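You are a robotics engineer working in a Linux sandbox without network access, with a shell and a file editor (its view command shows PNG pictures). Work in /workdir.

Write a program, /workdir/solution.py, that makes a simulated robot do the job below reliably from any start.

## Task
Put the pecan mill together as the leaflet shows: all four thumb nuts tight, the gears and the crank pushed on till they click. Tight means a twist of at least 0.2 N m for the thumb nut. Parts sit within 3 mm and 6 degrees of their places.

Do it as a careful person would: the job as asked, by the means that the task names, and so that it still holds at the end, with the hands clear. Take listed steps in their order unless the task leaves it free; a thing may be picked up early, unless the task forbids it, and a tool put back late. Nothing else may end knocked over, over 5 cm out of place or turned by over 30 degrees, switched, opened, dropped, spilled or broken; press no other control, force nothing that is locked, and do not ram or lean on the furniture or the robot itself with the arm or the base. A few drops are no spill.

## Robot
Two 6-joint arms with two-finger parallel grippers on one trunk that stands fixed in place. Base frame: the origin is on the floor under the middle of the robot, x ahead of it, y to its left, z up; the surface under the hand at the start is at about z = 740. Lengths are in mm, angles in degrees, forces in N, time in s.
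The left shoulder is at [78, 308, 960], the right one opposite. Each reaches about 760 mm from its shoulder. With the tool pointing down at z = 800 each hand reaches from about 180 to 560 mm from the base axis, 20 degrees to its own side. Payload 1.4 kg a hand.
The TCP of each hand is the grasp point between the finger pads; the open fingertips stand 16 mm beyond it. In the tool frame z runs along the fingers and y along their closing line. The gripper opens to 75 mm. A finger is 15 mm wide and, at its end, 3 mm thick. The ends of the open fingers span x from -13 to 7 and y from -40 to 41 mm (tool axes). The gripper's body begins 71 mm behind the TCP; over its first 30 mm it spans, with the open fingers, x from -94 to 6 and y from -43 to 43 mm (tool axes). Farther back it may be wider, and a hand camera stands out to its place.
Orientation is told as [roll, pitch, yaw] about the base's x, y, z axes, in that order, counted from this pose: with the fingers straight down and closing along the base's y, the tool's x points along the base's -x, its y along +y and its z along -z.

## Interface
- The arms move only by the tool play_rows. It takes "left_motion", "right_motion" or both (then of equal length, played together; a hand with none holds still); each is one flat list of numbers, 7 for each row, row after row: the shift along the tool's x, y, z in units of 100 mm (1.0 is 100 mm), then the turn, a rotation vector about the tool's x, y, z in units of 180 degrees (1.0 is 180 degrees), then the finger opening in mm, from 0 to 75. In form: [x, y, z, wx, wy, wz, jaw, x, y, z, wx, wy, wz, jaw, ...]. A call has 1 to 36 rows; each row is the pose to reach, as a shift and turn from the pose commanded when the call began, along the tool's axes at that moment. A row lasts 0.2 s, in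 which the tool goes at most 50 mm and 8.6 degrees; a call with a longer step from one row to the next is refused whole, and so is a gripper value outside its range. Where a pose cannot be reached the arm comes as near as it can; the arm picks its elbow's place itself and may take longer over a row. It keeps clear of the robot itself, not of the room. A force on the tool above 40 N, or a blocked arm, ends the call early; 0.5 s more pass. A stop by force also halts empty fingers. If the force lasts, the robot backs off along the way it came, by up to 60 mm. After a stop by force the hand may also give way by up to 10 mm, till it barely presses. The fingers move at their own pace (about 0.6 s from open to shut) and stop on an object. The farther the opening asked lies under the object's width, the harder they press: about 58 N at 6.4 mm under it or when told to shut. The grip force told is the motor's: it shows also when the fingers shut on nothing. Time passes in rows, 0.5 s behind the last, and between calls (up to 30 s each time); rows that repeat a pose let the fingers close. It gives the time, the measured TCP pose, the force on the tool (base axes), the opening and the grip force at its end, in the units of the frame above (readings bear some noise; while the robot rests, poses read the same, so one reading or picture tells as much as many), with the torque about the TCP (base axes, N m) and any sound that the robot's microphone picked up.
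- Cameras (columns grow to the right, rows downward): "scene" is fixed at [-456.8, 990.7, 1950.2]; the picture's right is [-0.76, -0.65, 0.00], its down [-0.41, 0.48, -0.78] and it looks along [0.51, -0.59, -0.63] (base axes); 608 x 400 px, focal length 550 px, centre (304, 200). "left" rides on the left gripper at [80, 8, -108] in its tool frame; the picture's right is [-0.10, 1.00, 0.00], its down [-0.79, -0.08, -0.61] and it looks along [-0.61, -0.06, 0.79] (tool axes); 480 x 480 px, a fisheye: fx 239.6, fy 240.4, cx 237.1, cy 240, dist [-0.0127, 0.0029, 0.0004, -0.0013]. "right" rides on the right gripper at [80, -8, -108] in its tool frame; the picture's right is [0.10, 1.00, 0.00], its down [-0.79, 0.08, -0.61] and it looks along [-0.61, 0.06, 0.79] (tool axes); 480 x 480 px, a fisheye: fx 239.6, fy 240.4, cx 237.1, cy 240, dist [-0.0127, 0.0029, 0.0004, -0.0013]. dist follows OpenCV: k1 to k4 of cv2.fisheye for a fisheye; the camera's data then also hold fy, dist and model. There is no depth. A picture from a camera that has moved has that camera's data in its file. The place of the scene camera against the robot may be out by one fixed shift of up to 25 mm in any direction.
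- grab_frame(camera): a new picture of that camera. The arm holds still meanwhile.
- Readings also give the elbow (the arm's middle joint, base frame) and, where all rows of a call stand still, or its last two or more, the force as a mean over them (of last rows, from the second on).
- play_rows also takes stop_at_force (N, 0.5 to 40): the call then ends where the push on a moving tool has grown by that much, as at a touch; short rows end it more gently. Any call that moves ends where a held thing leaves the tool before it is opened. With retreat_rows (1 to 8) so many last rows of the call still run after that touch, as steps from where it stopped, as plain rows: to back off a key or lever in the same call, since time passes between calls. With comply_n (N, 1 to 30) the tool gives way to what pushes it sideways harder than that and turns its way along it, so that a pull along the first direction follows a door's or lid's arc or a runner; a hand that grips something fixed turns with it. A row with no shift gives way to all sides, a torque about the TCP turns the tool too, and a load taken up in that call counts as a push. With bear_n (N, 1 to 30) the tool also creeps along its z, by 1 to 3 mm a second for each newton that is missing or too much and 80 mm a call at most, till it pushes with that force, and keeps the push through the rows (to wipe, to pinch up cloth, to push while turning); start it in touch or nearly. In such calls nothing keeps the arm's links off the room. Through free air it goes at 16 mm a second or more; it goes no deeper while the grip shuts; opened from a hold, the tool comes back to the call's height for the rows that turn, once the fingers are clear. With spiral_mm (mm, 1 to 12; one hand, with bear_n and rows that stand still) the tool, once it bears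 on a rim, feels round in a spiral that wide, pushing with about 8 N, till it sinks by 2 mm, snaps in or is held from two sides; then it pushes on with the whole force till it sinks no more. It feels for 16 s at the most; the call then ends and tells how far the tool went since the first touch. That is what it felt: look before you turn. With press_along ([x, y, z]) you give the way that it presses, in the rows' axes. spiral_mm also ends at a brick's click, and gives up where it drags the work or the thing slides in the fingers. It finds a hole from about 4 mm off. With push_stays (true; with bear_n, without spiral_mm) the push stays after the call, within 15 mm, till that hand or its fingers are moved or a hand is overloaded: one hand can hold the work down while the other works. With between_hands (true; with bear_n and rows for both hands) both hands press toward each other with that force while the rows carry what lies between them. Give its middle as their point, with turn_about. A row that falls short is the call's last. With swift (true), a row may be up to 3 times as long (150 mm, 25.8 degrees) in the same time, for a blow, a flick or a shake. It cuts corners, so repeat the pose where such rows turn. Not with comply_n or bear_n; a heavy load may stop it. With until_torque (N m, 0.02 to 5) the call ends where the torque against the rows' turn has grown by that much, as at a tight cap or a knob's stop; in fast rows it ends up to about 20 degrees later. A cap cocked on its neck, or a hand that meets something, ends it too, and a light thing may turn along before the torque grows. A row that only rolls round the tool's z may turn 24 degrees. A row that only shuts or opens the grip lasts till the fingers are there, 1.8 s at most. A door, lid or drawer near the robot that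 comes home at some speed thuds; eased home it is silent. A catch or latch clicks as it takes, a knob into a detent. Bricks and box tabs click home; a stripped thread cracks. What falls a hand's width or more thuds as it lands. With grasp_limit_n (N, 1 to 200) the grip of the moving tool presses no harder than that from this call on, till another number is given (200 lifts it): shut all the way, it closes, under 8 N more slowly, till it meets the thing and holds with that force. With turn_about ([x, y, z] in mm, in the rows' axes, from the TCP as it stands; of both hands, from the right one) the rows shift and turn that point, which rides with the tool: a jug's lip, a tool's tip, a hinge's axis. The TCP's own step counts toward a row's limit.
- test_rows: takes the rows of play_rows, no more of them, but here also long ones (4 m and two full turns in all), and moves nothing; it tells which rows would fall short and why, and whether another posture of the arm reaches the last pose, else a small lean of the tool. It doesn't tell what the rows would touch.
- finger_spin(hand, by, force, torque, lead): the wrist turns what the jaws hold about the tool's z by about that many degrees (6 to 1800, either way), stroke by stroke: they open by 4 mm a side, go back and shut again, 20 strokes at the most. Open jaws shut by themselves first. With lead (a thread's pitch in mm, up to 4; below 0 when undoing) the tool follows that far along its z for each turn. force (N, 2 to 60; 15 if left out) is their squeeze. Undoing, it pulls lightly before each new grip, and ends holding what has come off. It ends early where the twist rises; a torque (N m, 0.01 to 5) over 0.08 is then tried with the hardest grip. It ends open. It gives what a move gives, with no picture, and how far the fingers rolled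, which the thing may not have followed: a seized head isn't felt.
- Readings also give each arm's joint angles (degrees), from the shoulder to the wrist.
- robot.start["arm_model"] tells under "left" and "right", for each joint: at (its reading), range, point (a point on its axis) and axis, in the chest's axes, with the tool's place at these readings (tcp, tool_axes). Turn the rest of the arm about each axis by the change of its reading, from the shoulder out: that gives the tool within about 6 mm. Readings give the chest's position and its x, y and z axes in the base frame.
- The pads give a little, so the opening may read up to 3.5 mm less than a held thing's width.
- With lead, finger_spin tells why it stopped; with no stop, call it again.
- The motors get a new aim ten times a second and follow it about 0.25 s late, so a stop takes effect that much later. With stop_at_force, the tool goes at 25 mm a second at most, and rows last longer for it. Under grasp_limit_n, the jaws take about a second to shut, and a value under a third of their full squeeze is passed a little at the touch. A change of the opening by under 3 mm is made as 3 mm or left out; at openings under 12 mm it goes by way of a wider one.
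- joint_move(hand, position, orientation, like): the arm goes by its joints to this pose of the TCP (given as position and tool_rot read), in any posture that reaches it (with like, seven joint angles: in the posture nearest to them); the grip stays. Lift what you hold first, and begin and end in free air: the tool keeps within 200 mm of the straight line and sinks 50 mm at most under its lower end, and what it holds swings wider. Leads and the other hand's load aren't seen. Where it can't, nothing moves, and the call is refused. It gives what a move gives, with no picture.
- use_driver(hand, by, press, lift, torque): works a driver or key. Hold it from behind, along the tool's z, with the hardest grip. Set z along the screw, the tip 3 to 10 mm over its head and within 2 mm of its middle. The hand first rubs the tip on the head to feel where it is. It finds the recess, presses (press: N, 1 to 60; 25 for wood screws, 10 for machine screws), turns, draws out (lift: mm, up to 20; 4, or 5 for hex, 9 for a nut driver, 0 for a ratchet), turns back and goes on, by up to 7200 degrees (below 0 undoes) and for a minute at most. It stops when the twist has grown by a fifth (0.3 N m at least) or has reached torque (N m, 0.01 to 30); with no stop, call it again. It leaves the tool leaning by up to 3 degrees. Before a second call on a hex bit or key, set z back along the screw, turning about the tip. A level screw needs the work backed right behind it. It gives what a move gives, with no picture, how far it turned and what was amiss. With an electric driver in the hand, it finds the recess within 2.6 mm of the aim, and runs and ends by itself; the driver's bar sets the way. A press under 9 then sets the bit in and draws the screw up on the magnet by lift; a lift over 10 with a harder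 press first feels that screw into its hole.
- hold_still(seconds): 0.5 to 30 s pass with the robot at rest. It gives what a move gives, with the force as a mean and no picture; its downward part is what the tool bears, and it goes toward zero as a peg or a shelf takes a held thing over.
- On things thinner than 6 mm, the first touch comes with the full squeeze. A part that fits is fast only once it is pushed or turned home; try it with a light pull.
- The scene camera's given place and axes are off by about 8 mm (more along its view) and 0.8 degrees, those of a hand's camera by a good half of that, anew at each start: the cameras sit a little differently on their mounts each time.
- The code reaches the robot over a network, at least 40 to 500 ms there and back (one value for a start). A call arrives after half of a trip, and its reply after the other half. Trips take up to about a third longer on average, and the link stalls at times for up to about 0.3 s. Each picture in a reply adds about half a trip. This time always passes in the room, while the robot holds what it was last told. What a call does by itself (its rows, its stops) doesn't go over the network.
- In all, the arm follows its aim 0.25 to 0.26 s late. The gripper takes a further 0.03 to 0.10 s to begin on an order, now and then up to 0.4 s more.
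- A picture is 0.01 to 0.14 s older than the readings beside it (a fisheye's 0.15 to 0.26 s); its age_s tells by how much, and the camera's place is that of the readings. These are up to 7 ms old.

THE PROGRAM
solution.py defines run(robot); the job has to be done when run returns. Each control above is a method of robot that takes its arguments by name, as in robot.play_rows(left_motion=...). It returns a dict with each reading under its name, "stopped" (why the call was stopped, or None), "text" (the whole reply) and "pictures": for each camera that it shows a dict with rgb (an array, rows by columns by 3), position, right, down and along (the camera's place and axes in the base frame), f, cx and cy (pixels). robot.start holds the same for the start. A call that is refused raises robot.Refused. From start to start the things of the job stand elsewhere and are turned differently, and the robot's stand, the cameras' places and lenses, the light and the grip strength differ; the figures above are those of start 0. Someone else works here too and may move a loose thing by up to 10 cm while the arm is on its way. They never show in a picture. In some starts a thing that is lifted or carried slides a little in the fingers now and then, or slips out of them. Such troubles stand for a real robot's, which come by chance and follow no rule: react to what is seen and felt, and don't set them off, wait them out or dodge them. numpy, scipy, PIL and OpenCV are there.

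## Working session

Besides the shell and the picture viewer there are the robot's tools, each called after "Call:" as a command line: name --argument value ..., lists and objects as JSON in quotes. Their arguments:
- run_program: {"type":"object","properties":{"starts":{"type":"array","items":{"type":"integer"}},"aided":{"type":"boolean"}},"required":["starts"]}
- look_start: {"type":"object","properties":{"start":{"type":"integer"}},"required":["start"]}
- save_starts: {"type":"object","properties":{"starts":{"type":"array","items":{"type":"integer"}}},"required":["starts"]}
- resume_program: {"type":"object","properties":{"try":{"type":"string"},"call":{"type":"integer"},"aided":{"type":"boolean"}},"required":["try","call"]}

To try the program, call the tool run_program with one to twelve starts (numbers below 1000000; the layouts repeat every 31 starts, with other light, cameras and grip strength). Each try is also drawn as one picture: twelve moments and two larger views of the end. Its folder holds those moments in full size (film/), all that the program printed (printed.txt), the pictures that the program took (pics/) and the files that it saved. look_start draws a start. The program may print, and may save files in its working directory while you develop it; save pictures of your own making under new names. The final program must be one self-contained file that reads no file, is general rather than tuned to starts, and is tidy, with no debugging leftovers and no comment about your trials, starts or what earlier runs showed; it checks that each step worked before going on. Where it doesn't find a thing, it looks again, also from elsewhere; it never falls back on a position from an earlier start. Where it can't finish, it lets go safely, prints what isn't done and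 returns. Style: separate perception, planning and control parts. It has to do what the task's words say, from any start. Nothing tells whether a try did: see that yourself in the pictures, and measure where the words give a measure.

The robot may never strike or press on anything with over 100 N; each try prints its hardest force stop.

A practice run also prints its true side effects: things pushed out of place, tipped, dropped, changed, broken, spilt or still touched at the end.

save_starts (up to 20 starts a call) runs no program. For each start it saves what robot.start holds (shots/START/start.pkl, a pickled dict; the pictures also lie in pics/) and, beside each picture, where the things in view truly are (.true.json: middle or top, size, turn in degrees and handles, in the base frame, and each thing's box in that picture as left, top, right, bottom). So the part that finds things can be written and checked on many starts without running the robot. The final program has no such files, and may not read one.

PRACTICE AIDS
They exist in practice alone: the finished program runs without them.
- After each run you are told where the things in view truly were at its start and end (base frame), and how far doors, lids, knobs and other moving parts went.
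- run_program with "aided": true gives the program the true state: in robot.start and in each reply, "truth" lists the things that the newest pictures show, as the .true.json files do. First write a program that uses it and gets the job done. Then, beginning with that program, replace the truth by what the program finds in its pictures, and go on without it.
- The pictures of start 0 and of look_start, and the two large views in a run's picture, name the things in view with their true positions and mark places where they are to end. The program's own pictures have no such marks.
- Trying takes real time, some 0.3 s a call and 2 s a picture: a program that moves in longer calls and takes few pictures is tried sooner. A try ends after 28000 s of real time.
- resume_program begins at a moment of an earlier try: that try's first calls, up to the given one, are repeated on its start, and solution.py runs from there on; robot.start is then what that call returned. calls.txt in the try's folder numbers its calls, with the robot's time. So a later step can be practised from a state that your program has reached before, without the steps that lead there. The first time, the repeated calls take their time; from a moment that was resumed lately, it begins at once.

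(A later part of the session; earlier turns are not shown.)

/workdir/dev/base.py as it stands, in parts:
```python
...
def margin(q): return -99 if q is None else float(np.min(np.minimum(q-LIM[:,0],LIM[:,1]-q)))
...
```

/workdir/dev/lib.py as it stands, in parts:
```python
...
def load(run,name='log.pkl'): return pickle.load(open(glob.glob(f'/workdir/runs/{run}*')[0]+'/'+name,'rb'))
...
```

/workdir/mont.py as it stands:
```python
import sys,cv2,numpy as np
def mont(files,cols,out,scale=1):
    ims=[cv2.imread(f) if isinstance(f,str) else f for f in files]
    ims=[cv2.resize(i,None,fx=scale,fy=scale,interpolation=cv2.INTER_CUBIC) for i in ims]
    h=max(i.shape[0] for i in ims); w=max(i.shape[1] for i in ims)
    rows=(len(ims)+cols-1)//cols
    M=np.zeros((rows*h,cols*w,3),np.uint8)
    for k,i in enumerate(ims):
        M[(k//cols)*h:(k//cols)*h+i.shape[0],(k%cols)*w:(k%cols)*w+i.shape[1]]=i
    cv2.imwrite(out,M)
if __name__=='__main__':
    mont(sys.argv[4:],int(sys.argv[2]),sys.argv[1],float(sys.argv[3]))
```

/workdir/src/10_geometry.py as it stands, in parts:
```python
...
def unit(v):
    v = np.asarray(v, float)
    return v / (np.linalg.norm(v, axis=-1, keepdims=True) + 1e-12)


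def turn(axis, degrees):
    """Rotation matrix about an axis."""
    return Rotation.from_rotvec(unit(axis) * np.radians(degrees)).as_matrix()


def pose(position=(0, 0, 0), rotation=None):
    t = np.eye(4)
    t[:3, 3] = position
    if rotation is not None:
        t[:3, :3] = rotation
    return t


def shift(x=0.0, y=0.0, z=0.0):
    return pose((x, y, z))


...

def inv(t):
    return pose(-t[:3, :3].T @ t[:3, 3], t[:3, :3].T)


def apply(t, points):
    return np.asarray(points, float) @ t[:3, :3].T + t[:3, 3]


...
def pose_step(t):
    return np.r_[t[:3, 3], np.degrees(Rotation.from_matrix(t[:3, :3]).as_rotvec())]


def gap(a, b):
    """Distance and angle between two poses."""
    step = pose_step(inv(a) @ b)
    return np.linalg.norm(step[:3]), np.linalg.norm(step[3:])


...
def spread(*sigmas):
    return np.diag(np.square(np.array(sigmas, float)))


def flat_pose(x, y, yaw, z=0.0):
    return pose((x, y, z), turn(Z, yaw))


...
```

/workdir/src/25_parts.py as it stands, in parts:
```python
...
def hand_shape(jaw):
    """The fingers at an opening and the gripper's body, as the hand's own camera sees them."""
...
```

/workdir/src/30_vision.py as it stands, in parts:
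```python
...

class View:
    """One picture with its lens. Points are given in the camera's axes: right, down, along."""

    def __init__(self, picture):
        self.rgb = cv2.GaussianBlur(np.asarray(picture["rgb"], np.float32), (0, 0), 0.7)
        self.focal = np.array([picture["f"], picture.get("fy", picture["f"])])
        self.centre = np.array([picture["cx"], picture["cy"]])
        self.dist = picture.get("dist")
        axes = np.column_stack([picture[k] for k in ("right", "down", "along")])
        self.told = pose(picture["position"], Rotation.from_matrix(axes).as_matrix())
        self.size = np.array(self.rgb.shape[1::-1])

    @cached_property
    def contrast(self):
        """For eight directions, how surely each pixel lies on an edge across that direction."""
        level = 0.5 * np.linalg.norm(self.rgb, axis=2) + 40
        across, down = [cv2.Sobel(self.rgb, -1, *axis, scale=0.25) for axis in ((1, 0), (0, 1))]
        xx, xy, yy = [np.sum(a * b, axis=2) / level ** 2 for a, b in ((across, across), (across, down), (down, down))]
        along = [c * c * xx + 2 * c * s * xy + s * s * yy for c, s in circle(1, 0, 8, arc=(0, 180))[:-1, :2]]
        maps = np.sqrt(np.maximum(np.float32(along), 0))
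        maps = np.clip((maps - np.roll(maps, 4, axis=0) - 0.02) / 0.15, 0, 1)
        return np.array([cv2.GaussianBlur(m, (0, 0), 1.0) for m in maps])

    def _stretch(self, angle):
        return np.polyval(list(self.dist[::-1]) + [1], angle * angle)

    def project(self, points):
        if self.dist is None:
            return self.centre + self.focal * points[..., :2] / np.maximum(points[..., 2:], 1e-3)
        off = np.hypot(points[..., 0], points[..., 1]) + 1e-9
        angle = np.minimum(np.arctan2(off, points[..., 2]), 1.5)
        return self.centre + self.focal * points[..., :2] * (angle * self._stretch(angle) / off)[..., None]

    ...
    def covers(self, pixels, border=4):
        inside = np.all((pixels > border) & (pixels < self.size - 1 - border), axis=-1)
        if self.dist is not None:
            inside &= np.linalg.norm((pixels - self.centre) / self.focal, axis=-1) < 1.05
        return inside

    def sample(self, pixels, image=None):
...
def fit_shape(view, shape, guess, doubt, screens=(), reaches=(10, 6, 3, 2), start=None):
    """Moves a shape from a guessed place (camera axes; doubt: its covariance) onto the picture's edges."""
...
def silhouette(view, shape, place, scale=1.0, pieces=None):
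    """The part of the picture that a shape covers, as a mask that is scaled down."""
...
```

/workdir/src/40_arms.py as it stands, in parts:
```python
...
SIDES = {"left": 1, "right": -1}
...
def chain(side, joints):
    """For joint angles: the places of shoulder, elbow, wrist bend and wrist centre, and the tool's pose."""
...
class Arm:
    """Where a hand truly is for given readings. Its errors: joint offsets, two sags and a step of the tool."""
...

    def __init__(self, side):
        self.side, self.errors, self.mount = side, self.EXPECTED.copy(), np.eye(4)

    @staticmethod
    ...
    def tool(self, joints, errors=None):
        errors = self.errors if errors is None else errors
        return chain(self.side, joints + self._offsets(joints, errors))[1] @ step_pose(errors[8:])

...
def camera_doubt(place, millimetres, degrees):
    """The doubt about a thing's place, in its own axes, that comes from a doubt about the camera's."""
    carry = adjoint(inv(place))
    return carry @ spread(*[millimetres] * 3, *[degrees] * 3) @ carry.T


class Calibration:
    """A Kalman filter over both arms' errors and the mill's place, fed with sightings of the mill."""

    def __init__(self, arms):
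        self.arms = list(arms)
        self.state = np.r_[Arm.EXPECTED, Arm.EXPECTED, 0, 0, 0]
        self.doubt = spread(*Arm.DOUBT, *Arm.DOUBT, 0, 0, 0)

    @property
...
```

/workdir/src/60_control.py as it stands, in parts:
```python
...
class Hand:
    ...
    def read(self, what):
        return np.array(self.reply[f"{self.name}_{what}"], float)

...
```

```bash
cd /workdir && cat > dev/dat.py <<'EOF'
exec(open('/workdir/dev/lib.py').read())
for _f in ('x',): exec(open(f'/workdir/dev/{_f}.py').read())
def unpack(p): return dict(p,rgb=cv2.imdecode(p['rgb'],1))
def data(n):
    d=pickle.load(open(f'/workdir/data/{n}.pkl','rb')); d['start']['pictures']={k:unpack(v) for k,v in d['start']['pictures'].items()}
    for l in d['log']: l['pic']=unpack(l['pic'])
    return d
EOF
python3 - <<'EOF'
exec(open('/workdir/dev/dat.py').read())
import collections
for n in (64,76,79,80,83):
    d=data(n); print(n)
    for l in d['log']:
        if l['tag']=='mill' and (l['hand']=='right')==(n==76): s=SIDES[l['hand']]; c,T=chain(s,l['joints']); print('  ',l['joints'].round(),c[1:].round().tolist(),T[:3,3].round(),(T@[80,0,-108,1])[:3].round())
N=collections.defaultdict(list)
for n in range(62,93):
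    for t in pickle.load(open(f'data/{n}.pkl','rb'))['things']: N[t['name']].append(t)
for k,v in N.items():
    c=np.array([t['centre'] for t in v]); print(k,len(v),v[0]['size'],c.min(0),c.max(0),'|y|min',abs(c[:,1]).min())
EOF
```

```text
64
   [ 73. -13. 122.  50. 131.  96.] [[49.0, 337.0, 1217.0], [122.0, 97.0, 1194.0], [130.0, 72.0, 1125.0]] [218.  38. 981.] [  93.    2. 1013.]
   [ 46. -15. 128.  37.  96. -99.] [[26.0, 335.0, 1215.0], [199.0, 156.0, 1175.0], [226.0, 130.0, 1112.0]] [330. 110. 977.] [ 344.  191. 1083.]
   [ 32. -57. 149.  30.  84.  -8.] [[-111.0, 408.0, 1102.0], [97.0, 276.0, 1154.0], [150.0, 243.0, 1114.0]] [243. 171. 989.] [143. 260. 979.]
   [ -8.   3. 114.  61.  40. -87.] [[95.0, 305.0, 1224.0], [338.0, 339.0, 1164.0], [340.0, 340.0, 1090.0]] [354. 241. 950.] [331. 373. 958.]
76
   [  37.  -27.  135.   41.   92. -107.] [[-20.0, -360.0, 1195.0], [182.0, -209.0, 1176.0], [213.0, -186.0, 1113.0]] [ 319. -168.  980.] [ 332. -248. 1087.]
   [ 72. -25. 131.  54. 131.  95.] [[31.0, -389.0, 1198.0], [109.0, -149.0, 1192.0], [117.0, -125.0, 1123.0]] [207. -94. 980.] [  81.  -57. 1010.]
   [ 10. -59. 146.  44.  68. -22.] [[-143.0, -335.0, 1096.0], [95.0, -294.0, 1170.0], [150.0, -285.0, 1121.0]] [ 233. -222.  986.] [ 131. -309.  988.]
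   [ -20.    8.  109.   77.   40. -106.] [[114.0, -320.0, 1221.0], [345.0, -403.0, 1163.0], [328.0, -397.0, 1092.0]] [ 343. -296.  953.] [ 321. -429.  958.]
79
   [ 65. -12. 121.  61. 134. 111.] [[45.0, 332.0, 1218.0], [152.0, 105.0, 1197.0], [158.0, 93.0, 1124.0]] [253.  91. 981.] [ 147.   15. 1012.]
   [ 36. -23. 133.  41. 102. -90.] [[-6.0, 348.0, 1204.0], [196.0, 200.0, 1177.0], [225.0, 178.0, 1112.0]] [331. 196. 978.] [ 316.  277. 1085.]
   [ 21. -67. 141.  42.  94.   3.] [[-148.0, 381.0, 1063.0], [56.0, 301.0, 1187.0], [118.0, 277.0, 1155.0]] [ 242.  239. 1042.] [ 115.  276. 1018.]
   [ 21. -67. 141.  42.  94.   3.] [[-148.0, 381.0, 1063.0], [56.0, 302.0, 1187.0], [118.0, 277.0, 1155.0]] [ 242.  239. 1042.] [ 115.  276. 1018.]
80
   [ 65.  -1. 111.  60. 134. 112.] [[66.0, 287.0, 1224.0], [171.0, 59.0, 1198.0], [176.0, 47.0, 1125.0]] [271.  45. 981.] [ 165.  -31. 1013.]
   [ 42. -13. 126.  39. 104. -84.] [[32.0, 325.0, 1218.0], [217.0, 158.0, 1175.0], [242.0, 135.0, 1109.0]] [347. 152. 975.] [ 333.  234. 1081.]
   [ -0. -42. 147.  33.  60. -28.] [[-96.0, 299.0, 1157.0], [156.0, 301.0, 1149.0], [205.0, 301.0, 1093.0]] [279. 236. 952.] [176. 322. 961.]
   [ 19. -53. 148.  32.  81.  -9.] [[-122.0, 361.0, 1117.0], [114.0, 282.0, 1159.0], [170.0, 263.0, 1115.0]] [265. 212. 981.] [150. 281. 980.]
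83
   [ 99. -16. 124.  77. 139. 107.] [[68.0, 351.0, 1214.0], [29.0, 102.0, 1193.0], [30.0, 110.0, 1119.0]] [127.  96. 978.] [ -7.  93. 988.]
   [ 58. -37. 140.  49. 104. -92.] [[-13.0, 416.0, 1172.0], [121.0, 203.0, 1171.0], [139.0, 174.0, 1105.0]] [246. 160. 972.] [ 261.  233. 1084.]
   [-24. -39. 141.  71.  43. -83.] [[-72.0, 242.0, 1166.0], [158.0, 343.0, 1171.0], [166.0, 346.0, 1098.0]] [212. 267. 952.] [148. 384. 967.]
   [ 55. -77. 140.  45.  95.  -4.] [[-77.0, 494.0, 1019.0], [33.0, 338.0, 1183.0], [74.0, 280.0, 1161.0]] [ 171.  172. 1070.] [  95.  275. 1026.]
mill frame 31 [202.0, 142.0, 169.0] [ 320. -102.  824.] [667. 170. 824.] |y|min 0.0
catch box 31 [71.0, 116.0, 44.0] [260.  85. 762.] [612. 365. 762.] |y|min 85.0
white bearing 62 [78.0, 10.0, 25.0] [173. -24. 752.] [720. 600. 758.] |y|min 1.0
blue bearing 62 [78.0, 10.0, 34.0] [249. -53. 745.] [791. 584. 763.] |y|min 29.0
black roller 31 [36.0, 36.0, 126.0] [471. 129. 769.] [746. 420. 769.] |y|min 129.0
silver roller 31 [36.0, 36.0, 143.0] [463.  79. 769.] [746. 356. 769.] |y|min 79.0
hopper 31 [176.0, 106.0, 60.0] [ 335. -287.  770.] [688. 102. 770.] |y|min 7.0
finger guard 31 [50.0, 50.0, 45.0] [ 237. -489.  762.] [532.  -3. 762.] |y|min 3.0
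hopper lid 31 [82.0, 82.0, 36.0] [ 369. -546.  758.] [ 672. -152.  758.] |y|min 152.0
black gear 31 [39.0, 39.0, 20.0] [ 242. -376.  750.] [645. 217. 750.] |y|min 10.0
brass gear 31 [39.0, 39.0, 20.0] [ 236. -576.  750.] [535. 280. 750.] |y|min 6.0
crank 31 [22.0, 79.0, 46.0] [ 190. -458.  751.] [564. 116. 763.] |y|min 12.0
thumb nut 76 [27.0, 27.0, 17.0] [ 218. -525.  748.] [746. 216. 748.] |y|min 1.0
tasting dish 1 [55.0, 55.0, 18.0] [ 260. -585.  749.] [ 260. -585.  749.] |y|min 585.0
bearing rack 1 [90.0, 182.0, 14.0] [305. 365. 747.] [305. 365. 747.] |y|min 365.0
leaflet 1 [420.0, 193.0, 265.0] [ 713. -246.  873.] [ 713. -246.  873.] |y|min 246.0
```

View /workdir/runs/028_start83/film.png

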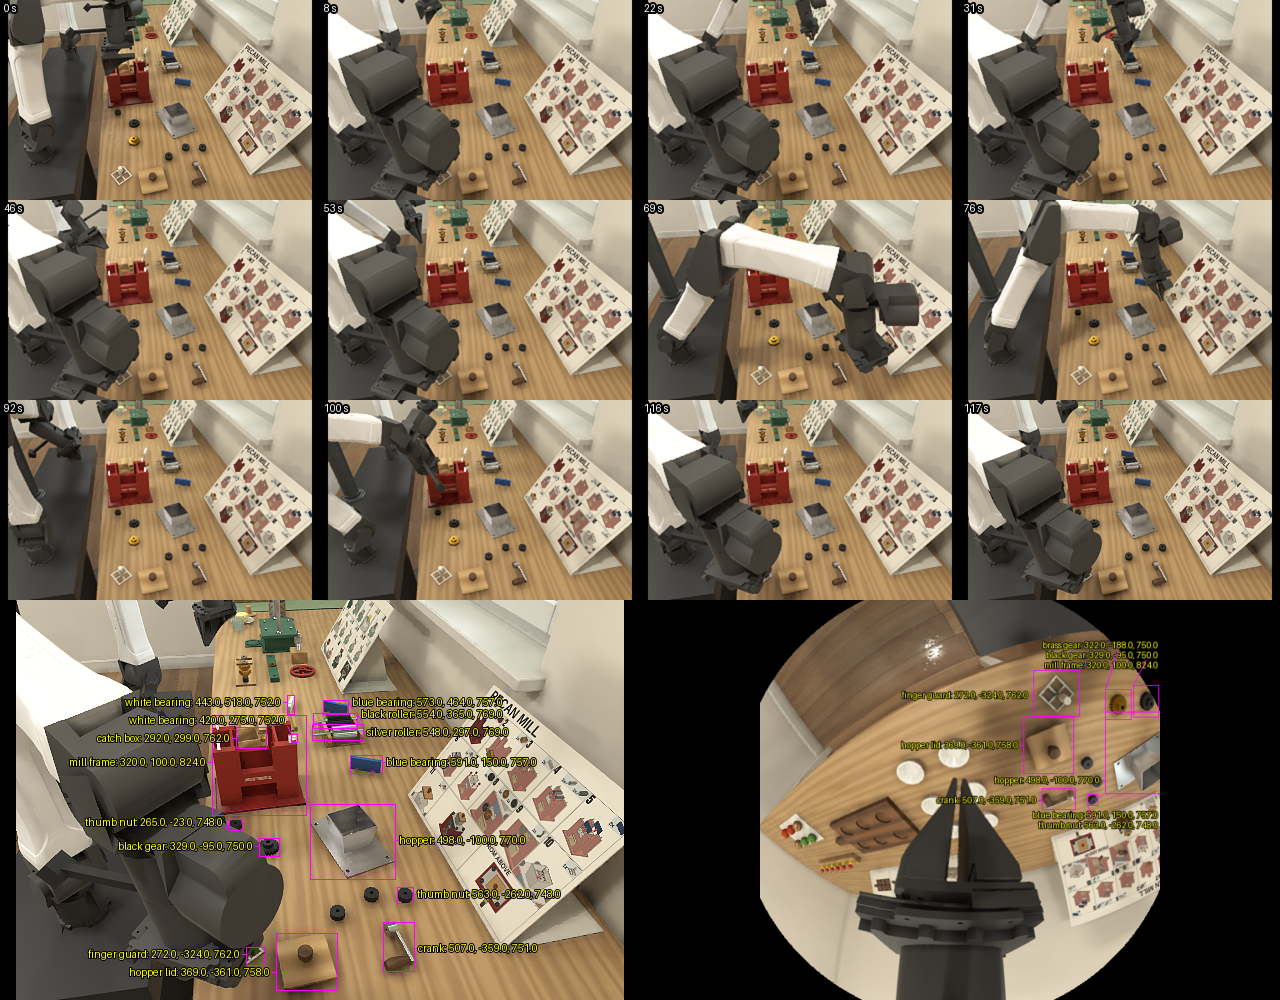

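```bash
cd /workdir && cp -r src src_old && python3 - <<'EOF'
p='src/10_geometry.py'; s=open(p).read()
s=s.replace('''def inv(t):
    return pose(-t[:3, :3].T @ t[:3, 3], t[:3, :3].T)
''','''def inv(t):
    return np.linalg.inv(t)
''')
s=s.replace('''    return np.r_[t[:3, 3], np.degrees(Rotation.from_matrix(t[:3, :3]).as_rotvec())]
''','''    twisted = (t[..., [2, 0, 1], [1, 2, 0]] - t[..., [1, 2, 0], [2, 0, 1]]) / 2
    angle = np.arctan2(np.linalg.norm(twisted, axis=-1), (np.einsum("...ii", t) - 2) / 2)
    return np.concatenate([t[..., :3, 3], np.degrees(angle)[..., None] * unit(twisted + 1e-11)], axis=-1)
''')
s=s.replace('''    return np.linalg.norm(step[:3]), np.linalg.norm(step[3:])''','''    return np.linalg.norm(step[..., :3], axis=-1), np.linalg.norm(step[..., 3:], axis=-1)''')
open(p,'w').write(s)
p='src/40_arms.py'; s=open(p).read()
a=s.index('class Calibration:')
s=s[:a]+'''class Landmark:
    """A thing at rest on the bench. Sightings may still shift it and turn it about the upright."""

    def __init__(self, place, millimetres=20.0, degrees=10.0):
        self.first, self.step = place, np.zeros(3)
        self.doubt = np.array([millimetres, millimetres, degrees])

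    def moved(self, step):
        return pose(self.first[:3, 3] + (*step[:2], 0), turn(Z, step[2]) @ self.first[:3, :3])

    @property
    def place(self):
        return self.moved(self.step)


Sighting = namedtuple("Sighting", "arm joints landmark place weight")


class Calibration:
    """Fits both arms' errors and the landmarks' places to all sightings so far."""

    def __init__(self, arms):
        self.arms, self.sightings = list(arms), []
        self.doubts = {arm: spread(*Arm.DOUBT) for arm in arms}

    def add(self, view, landmark, fit):
        ray = apply(inv(fit.place), np.zeros(3))
        noise = inv(fit.info + 1e-4 * np.eye(6)) + camera_doubt(fit.place, 0.7, 0.2)
        noise[:3, :3] += np.outer(ray, ray) * 0.012 ** 2
        self.sightings.append(Sighting(view.arm, view.joints, landmark, fit.place, inv(noise)))

    def forget(self, landmark):
        self.sightings = [s for s in self.sightings if s.landmark is not landmark]

    @staticmethod
    def _cameras(arm, joints):
        """A camera's poses for the arm's errors as they are, and with each of them a little greater."""
        trials = arm.errors + 0.01 * np.eye(len(arm.errors) + 1)[:, 1:]
        return np.array([arm.tool(joints, errors) for errors in trials]) @ arm.mount

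    def solve(self, rounds=2):
        marks = list(dict.fromkeys(s.landmark for s in self.sightings))
        size = len(Arm.DOUBT)
        firm = np.concatenate([Arm.DOUBT] * 2 + [mark.doubt for mark in marks]) ** -2.0
        for _ in range(rounds):
            drift = np.concatenate([arm.errors - Arm.EXPECTED for arm in self.arms] + [mark.step for mark in marks])
            normal, pull = np.diag(firm), -firm * drift
            places = np.array([[mark.moved(mark.step + d) for d in 0.01 * np.eye(4)[:, 1:]] for mark in marks])
            for k, arm in enumerate(self.arms):
                seen = [s for s in self.sightings if s.arm is arm]
                if not seen:
                    continue
                which = np.array([marks.index(s.landmark) for s in seen])
                cameras = self._cameras(arm, np.array([s.joints for s in seen])) @ np.array([s.place for s in seen])
                there = inv(places[which]).swapaxes(0, 1)
                misses = pose_step(np.concatenate([there[0] @ cameras, there[1:] @ cameras[0]]))
                rates = ((misses[0] - misses[1:]) / 0.01).swapaxes(0, 1)
                for s, index, miss, rate in zip(seen, which, misses[0], rates):
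                    columns = np.r_[k * size:(k + 1) * size, 2 * size + 3 * index + np.arange(3)]
                    weighed = rate @ s.weight / (1 + miss @ s.weight @ miss / 10)
                    normal[np.ix_(columns, columns)] += weighed @ rate.T
                    pull[columns] += weighed @ miss
            doubt = inv(normal)
            step = doubt @ pull
            for k, arm in enumerate(self.arms):
                own = slice(k * size, (k + 1) * size)
                arm.errors, self.doubts[arm] = arm.errors + step[own], doubt[own, own]
            for mark, change in zip(marks, step[2 * size:].reshape(-1, 3)):
                mark.step = mark.step + change

    def doubt(self, view, place):
        """The doubt, in its own axes, about where a thing at a known place shows in a picture."""
        seen = inv(self._cameras(view.arm, view.joints)) @ place
        rates = pose_step(inv(seen[0]) @ seen[1:]) / 0.01
        return rates.T @ self.doubts[view.arm] @ rates + camera_doubt(seen[0], 0.8, 0.3)
'''
open(p,'w').write(s)
p='src/30_vision.py'; s=open(p).read()
s=s.replace('''    def __init__(self, picture):
        self.rgb = cv2.GaussianBlur(np.asarray(picture["rgb"], np.float32), (0, 0), 0.7)
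''','''    def __init__(self, picture, arm, width):
        self.rgb = cv2.GaussianBlur(np.asarray(picture["rgb"], np.float32), (0, 0), 0.7)
''')
s=s.replace('''        axes = np.column_stack([picture[k] for k in ("right", "down", "along")])
        self.told = pose(picture["position"], Rotation.from_matrix(axes).as_matrix())
        self.size = np.array(self.rgb.shape[1::-1])
''','''        self.size = np.array(self.rgb.shape[1::-1])
        self.arm, self.joints = arm, solve(arm.side, camera_pose(picture) @ inv(arm.told_mount))
        self.fingers = hand_shape(round(width))

    @property
    def camera(self):
        return self.arm.tool(self.joints) @ self.arm.mount

    @property
    def hand(self):
        """The hand as a screen: a shape, its place in the camera's axes, and a margin."""
        return self.fingers, inv(self.arm.mount), 1.5

    @cached_property
    def open_sight(self):
        """The pixels that lie within the lens's circle and are not taken by the hand."""
        mask = cv2.dilate(silhouette(self, *self.hand[:2]), np.ones((7, 7))) == 0
        pixels = pixel_grid(*self.size)
        rays = self.rays(pixels) @ self.arm.mount[:3, :3].T
        return mask & self.covers(pixels) & ((rays[..., 2] > 0.62) | (rays[..., 0] > -0.3))
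''')
s=s.replace('''        self.dist = picture.get("dist")
''','''        self.dist = picture["dist"]
''').replace('picture.get("fy", picture["f"])','picture["fy"]')
s=s.replace('''        if self.dist is None:
            return self.centre + self.focal * points[..., :2] / np.maximum(points[..., 2:], 1e-3)
''','').replace('''        if self.dist is None:
            return unit(np.concatenate([flat, np.ones_like(flat[..., :1])], axis=-1))
''','').replace('''        if self.dist is not None:
            inside &= np.linalg.norm((pixels - self.centre) / self.focal, axis=-1) < 1.05
        return inside
''','''        return inside & (np.linalg.norm((pixels - self.centre) / self.focal, axis=-1) < 1.05)
''')
s=s.replace('''class View:
    """One picture with its lens.''','''def camera_pose(picture):
    axes = np.column_stack([picture[k] for k in ("right", "down", "along")])
    return pose(picture["position"], Rotation.from_matrix(axes).as_matrix())


def pixel_grid(columns, rows):
    return np.dstack(np.meshgrid(np.arange(columns), np.arange(rows)))


class View:
    """One picture of a hand's fisheye.''')
open(p,'w').write(s)
p='src/40_arms.py'; s=open(p).read()
s=s.replace('''    def __init__(self, side):
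        self.side, self.errors, self.mount = side, self.EXPECTED.copy(), np.eye(4)
''','''    def __init__(self, side, mount):
        self.side, self.errors = side, self.EXPECTED.copy()
        self.told_mount = self.mount = mount
''')
open(p,'w').write(s)
EOF
cat > dev/dat.py <<'EOF'
exec(open('/workdir/dev/lib.py').read())
def unpack(p): return dict(p,rgb=cv2.imdecode(p['rgb'],1))
def data(n):
    d=pickle.load(open(f'/workdir/data/{n}.pkl','rb')); d['start']['pictures']={k:unpack(v) for k,v in d['start']['pictures'].items()}
    for l in d['log']: l['pic']=unpack(l['pic'])
    return d
def read_pose(r,n): return pose(r[n+'_position'],Rotation.from_euler('xyz',r[n+'_tool_rot'],degrees=True).as_matrix()*(-1,1,-1))
def views_of(d):
    st=d['start']; arms={n:Arm(SIDES[n],inv(read_pose(st,n))@camera_pose(st['pictures'][n])) for n in SIDES}
    V=[]
    for n in SIDES: v=View(st['pictures'][n],arms[n],st[n+'_grip_width']); v.tag='start'; V.append(v)
    for l in d['log']: v=View(l['pic'],arms[l['hand']],l['width']); v.tag=l['tag']; V.append(v)
    return list(arms.values()),V
def true_mill(d):
    f=[t for t in d['things'] if 'mill frame' in t['name']][0]; return flat_pose(*f['centre'][:2],f['yaw'],740)@shift(0,4,0)
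def pool(f,items):
    import multiprocessing as mp
    cv2.setNumThreads(1)
    with mp.get_context('fork').Pool(2) as P: return P.map(f,items,1)
ALL=list(range(64,95))
EOF
python3 - <<'EOF'
exec(open('/workdir/dev/dat.py').read())
ims=[]
for n in (64,70,77,83):
    d=data(n); arms,V=views_of(d)
    for a in arms:
        out=[]
        for v in V:
            if v.arm is a and v.tag in('start','park','survey'):
                g=inv(a.told_mount); f=fit_shape(v,v.fingers,g,camera_doubt(g,3.5,.3),reaches=(14,10,6,3,2)); out.append(np.r_[f.score,pose_step(f.place@a.told_mount)[:3],apply(f.place,[0,0,8])-apply(g,[0,0,8])])
        print(n,a.side); print(np.array(out)[:5])
    for v in V[2],V[5]:
        im=v.rgb[:,:,::-1].copy(); im[~v.open_sight]*=(1,.5,.3); ims.append(im.astype(np.uint8))
mont(ims,4,'v/a.jpg',.8)
EOF
```

```text
64 1
[[ 0.93 -2.99 -1.09  6.13 -3.97 -1.97  6.08]
 [ 0.92 -2.91 -1.09  6.03 -3.96 -1.9   5.99]
 [ 0.84  0.33 -2.04 -6.7  -3.6  -2.04 -6.73]
 [ 0.84  0.82 -1.17 -4.41 -3.71 -2.32 -4.52]
 [ 0.87  0.4  -0.9  -6.29 -3.69 -2.13 -6.39]]
64 -1
[[ 0.93  0.63  2.01 -0.08 -0.08  2.41 -0.06]
 [ 0.94  0.75  1.6  -0.01 -0.06  2.51  0.04]
 [ 0.88 -1.16  2.01 -3.69 -0.15  1.31 -3.74]
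 [ 0.87 -1.12  2.07 -4.61 -0.17  1.49 -4.64]
 [ 0.89 -0.94  1.73 -3.33 -0.14  1.41 -3.35]]
70 1
[[ 0.95  3.    1.64  1.65  2.37  1.45  1.64]
 [ 0.97  3.19  1.71  1.46  2.31  1.59  1.45]
 [ 0.75  4.66  1.72 -8.21  2.22  1.22 -8.26]
 [ 0.76  4.78  1.8  -6.88  2.22  1.08 -6.94]
 [ 0.78  4.64  1.11 -3.96  2.14  0.71 -4.  ]]
70 -1
[[  0.93   1.44   3.69 -15.15   1.7    2.85 -15.2 ]
 [  0.94   1.73   3.63 -15.05   1.77   2.8  -15.09]
 [  0.77  -1.25   3.3  -17.43   1.5    1.71 -17.53]
 [  0.77  -1.3    3.29 -17.2    1.48   1.65 -17.31]
 [  0.8   -1.42   2.92 -17.02   1.48   1.58 -17.11]]
77 1
[[  0.91  -1.7   -1.97  -3.7   -2.07  -1.87  -3.69]
 [  0.95  -1.43  -1.59  -3.49  -2.11  -2.04  -3.51]
 [  0.78   1.42  -1.46 -10.46  -2.05  -2.91 -10.56]
 [  0.8    1.84  -1.53  -9.76  -2.    -2.83  -9.86]
 [  0.86  -1.35  -2.71  -4.42  -2.42  -2.62  -4.41]]
77 -1
[[ 0.92  1.82 -2.31  2.14  1.23 -2.92  2.11]
 [ 0.97  1.71 -2.24  2.16  1.18 -2.83  2.12]
 [ 0.88 -1.17 -1.76 -7.08  0.97 -3.23 -7.2 ]
 [ 0.89 -1.06 -1.82 -8.18  0.96 -2.94 -8.27]
 [ 0.81 -1.09 -2.45 -3.32  1.1  -3.68 -3.42]]
83 1
[[  0.93  -0.85  -1.45 -10.17  -0.79  -1.69 -10.19]
 [  0.93  -0.79  -1.69 -10.18  -0.82  -1.62 -10.18]
 [  0.79   1.62  -1.57 -13.04  -0.79  -2.78 -13.13]
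 [  0.76   1.9   -1.39 -13.47  -0.78  -2.64 -13.57]
 [  0.78   1.77  -1.55 -13.25  -0.81  -2.71 -13.35]]
83 -1
[[ 0.95  1.59 -0.09 -5.07  1.29  0.28 -5.05]
 [ 0.93  1.34 -0.03 -5.    1.3   0.2  -4.99]
 [ 0.87 -0.22  0.09 -7.54  1.19 -0.75 -7.58]
 [ 0.88 -0.11  0.   -7.28  1.2  -0.72 -7.32]
 [ 0.89 -0.16  0.16 -7.84  1.19 -0.72 -7.88]]
```

View /workdir/v/a.jpg

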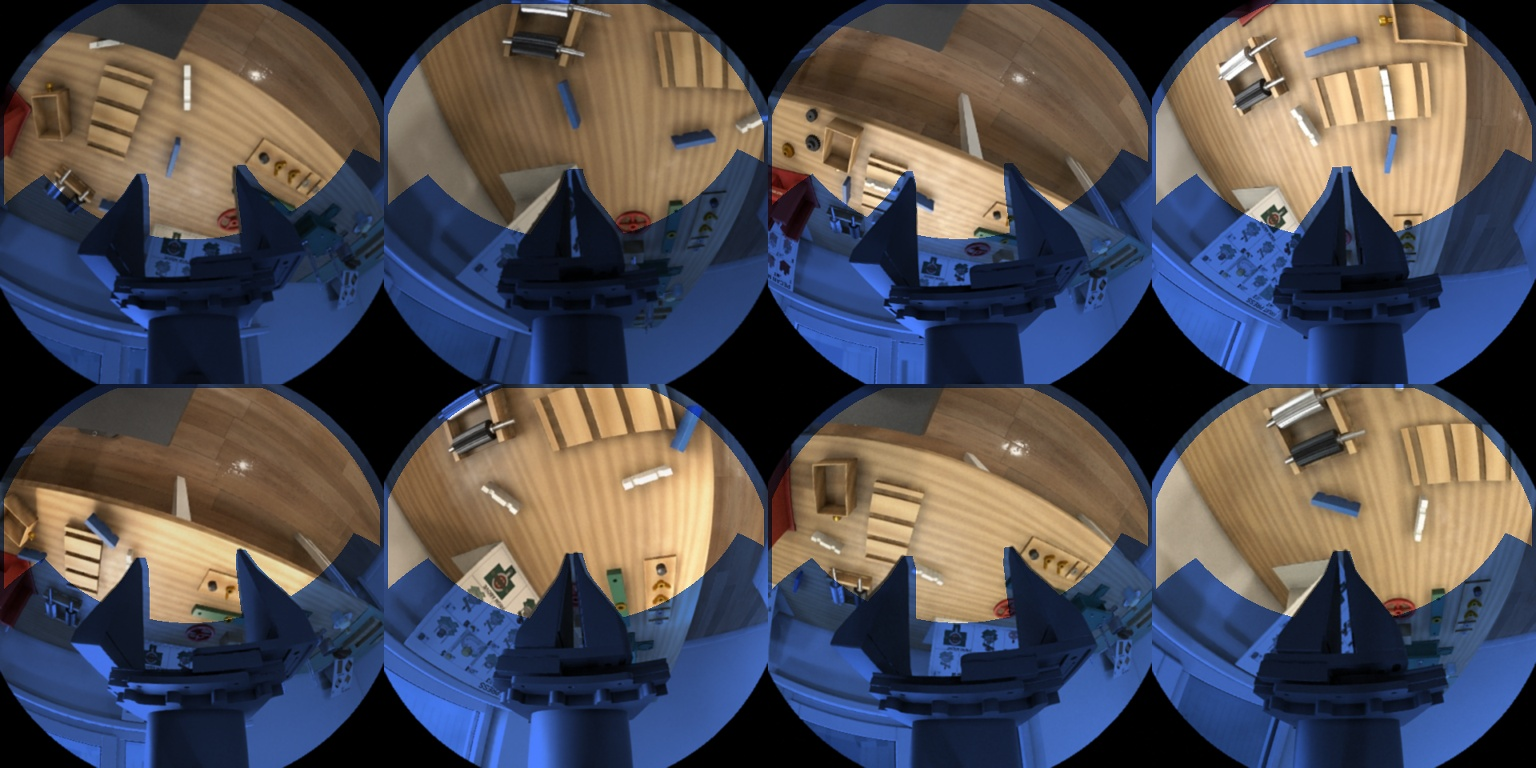

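```bash
cd /workdir; ls; wc -l src/*.py dev/*.py
```

```text
__pycache__
data
dev
loc.py
mk.sh
mont.py
pics
runs
shots
solution.py
src
src_old
start0
tab.py
tab2.py
v
     9 src/00_head.py
    88 src/10_geometry.py
   112 src/20_shapes.py
   103 src/25_parts.py
   199 src/30_vision.py
   172 src/40_arms.py
    85 src/45_kit.py
   104 src/50_planning.py
   118 src/60_control.py
    66 dev/base.py
    23 dev/cam.py
    20 dev/d1.py
    20 dev/dat.py
    30 dev/e1.py
    19 dev/e10.py
    20 dev/e11.py
    18 dev/e12.py
    21 dev/e13.py
    25 dev/e2.py
    24 dev/e3.py
    25 dev/e4.py
    16 dev/e5.py
     3 dev/e6.py
    20 dev/e7.py
     6 dev/e8.py
    17 dev/e9.py
    15 dev/f1.py
    35 dev/f2.py
     7 dev/k1.py
    27 dev/k2.py
    35 dev/k3.py
    61 dev/lib.py
    20 dev/m1.py
    22 dev/m2.py
    64 dev/m3.py
     4 dev/off.py
     7 dev/t1.py
    10 dev/t2.py
     9 dev/t3.py
     7 dev/t4.py
    13 dev/t5.py
     6 dev/t6.py
     9 dev/t7.py
     5 dev/t8.py
    41 dev/x.py
    97 dev/y.py
  1857 total
```

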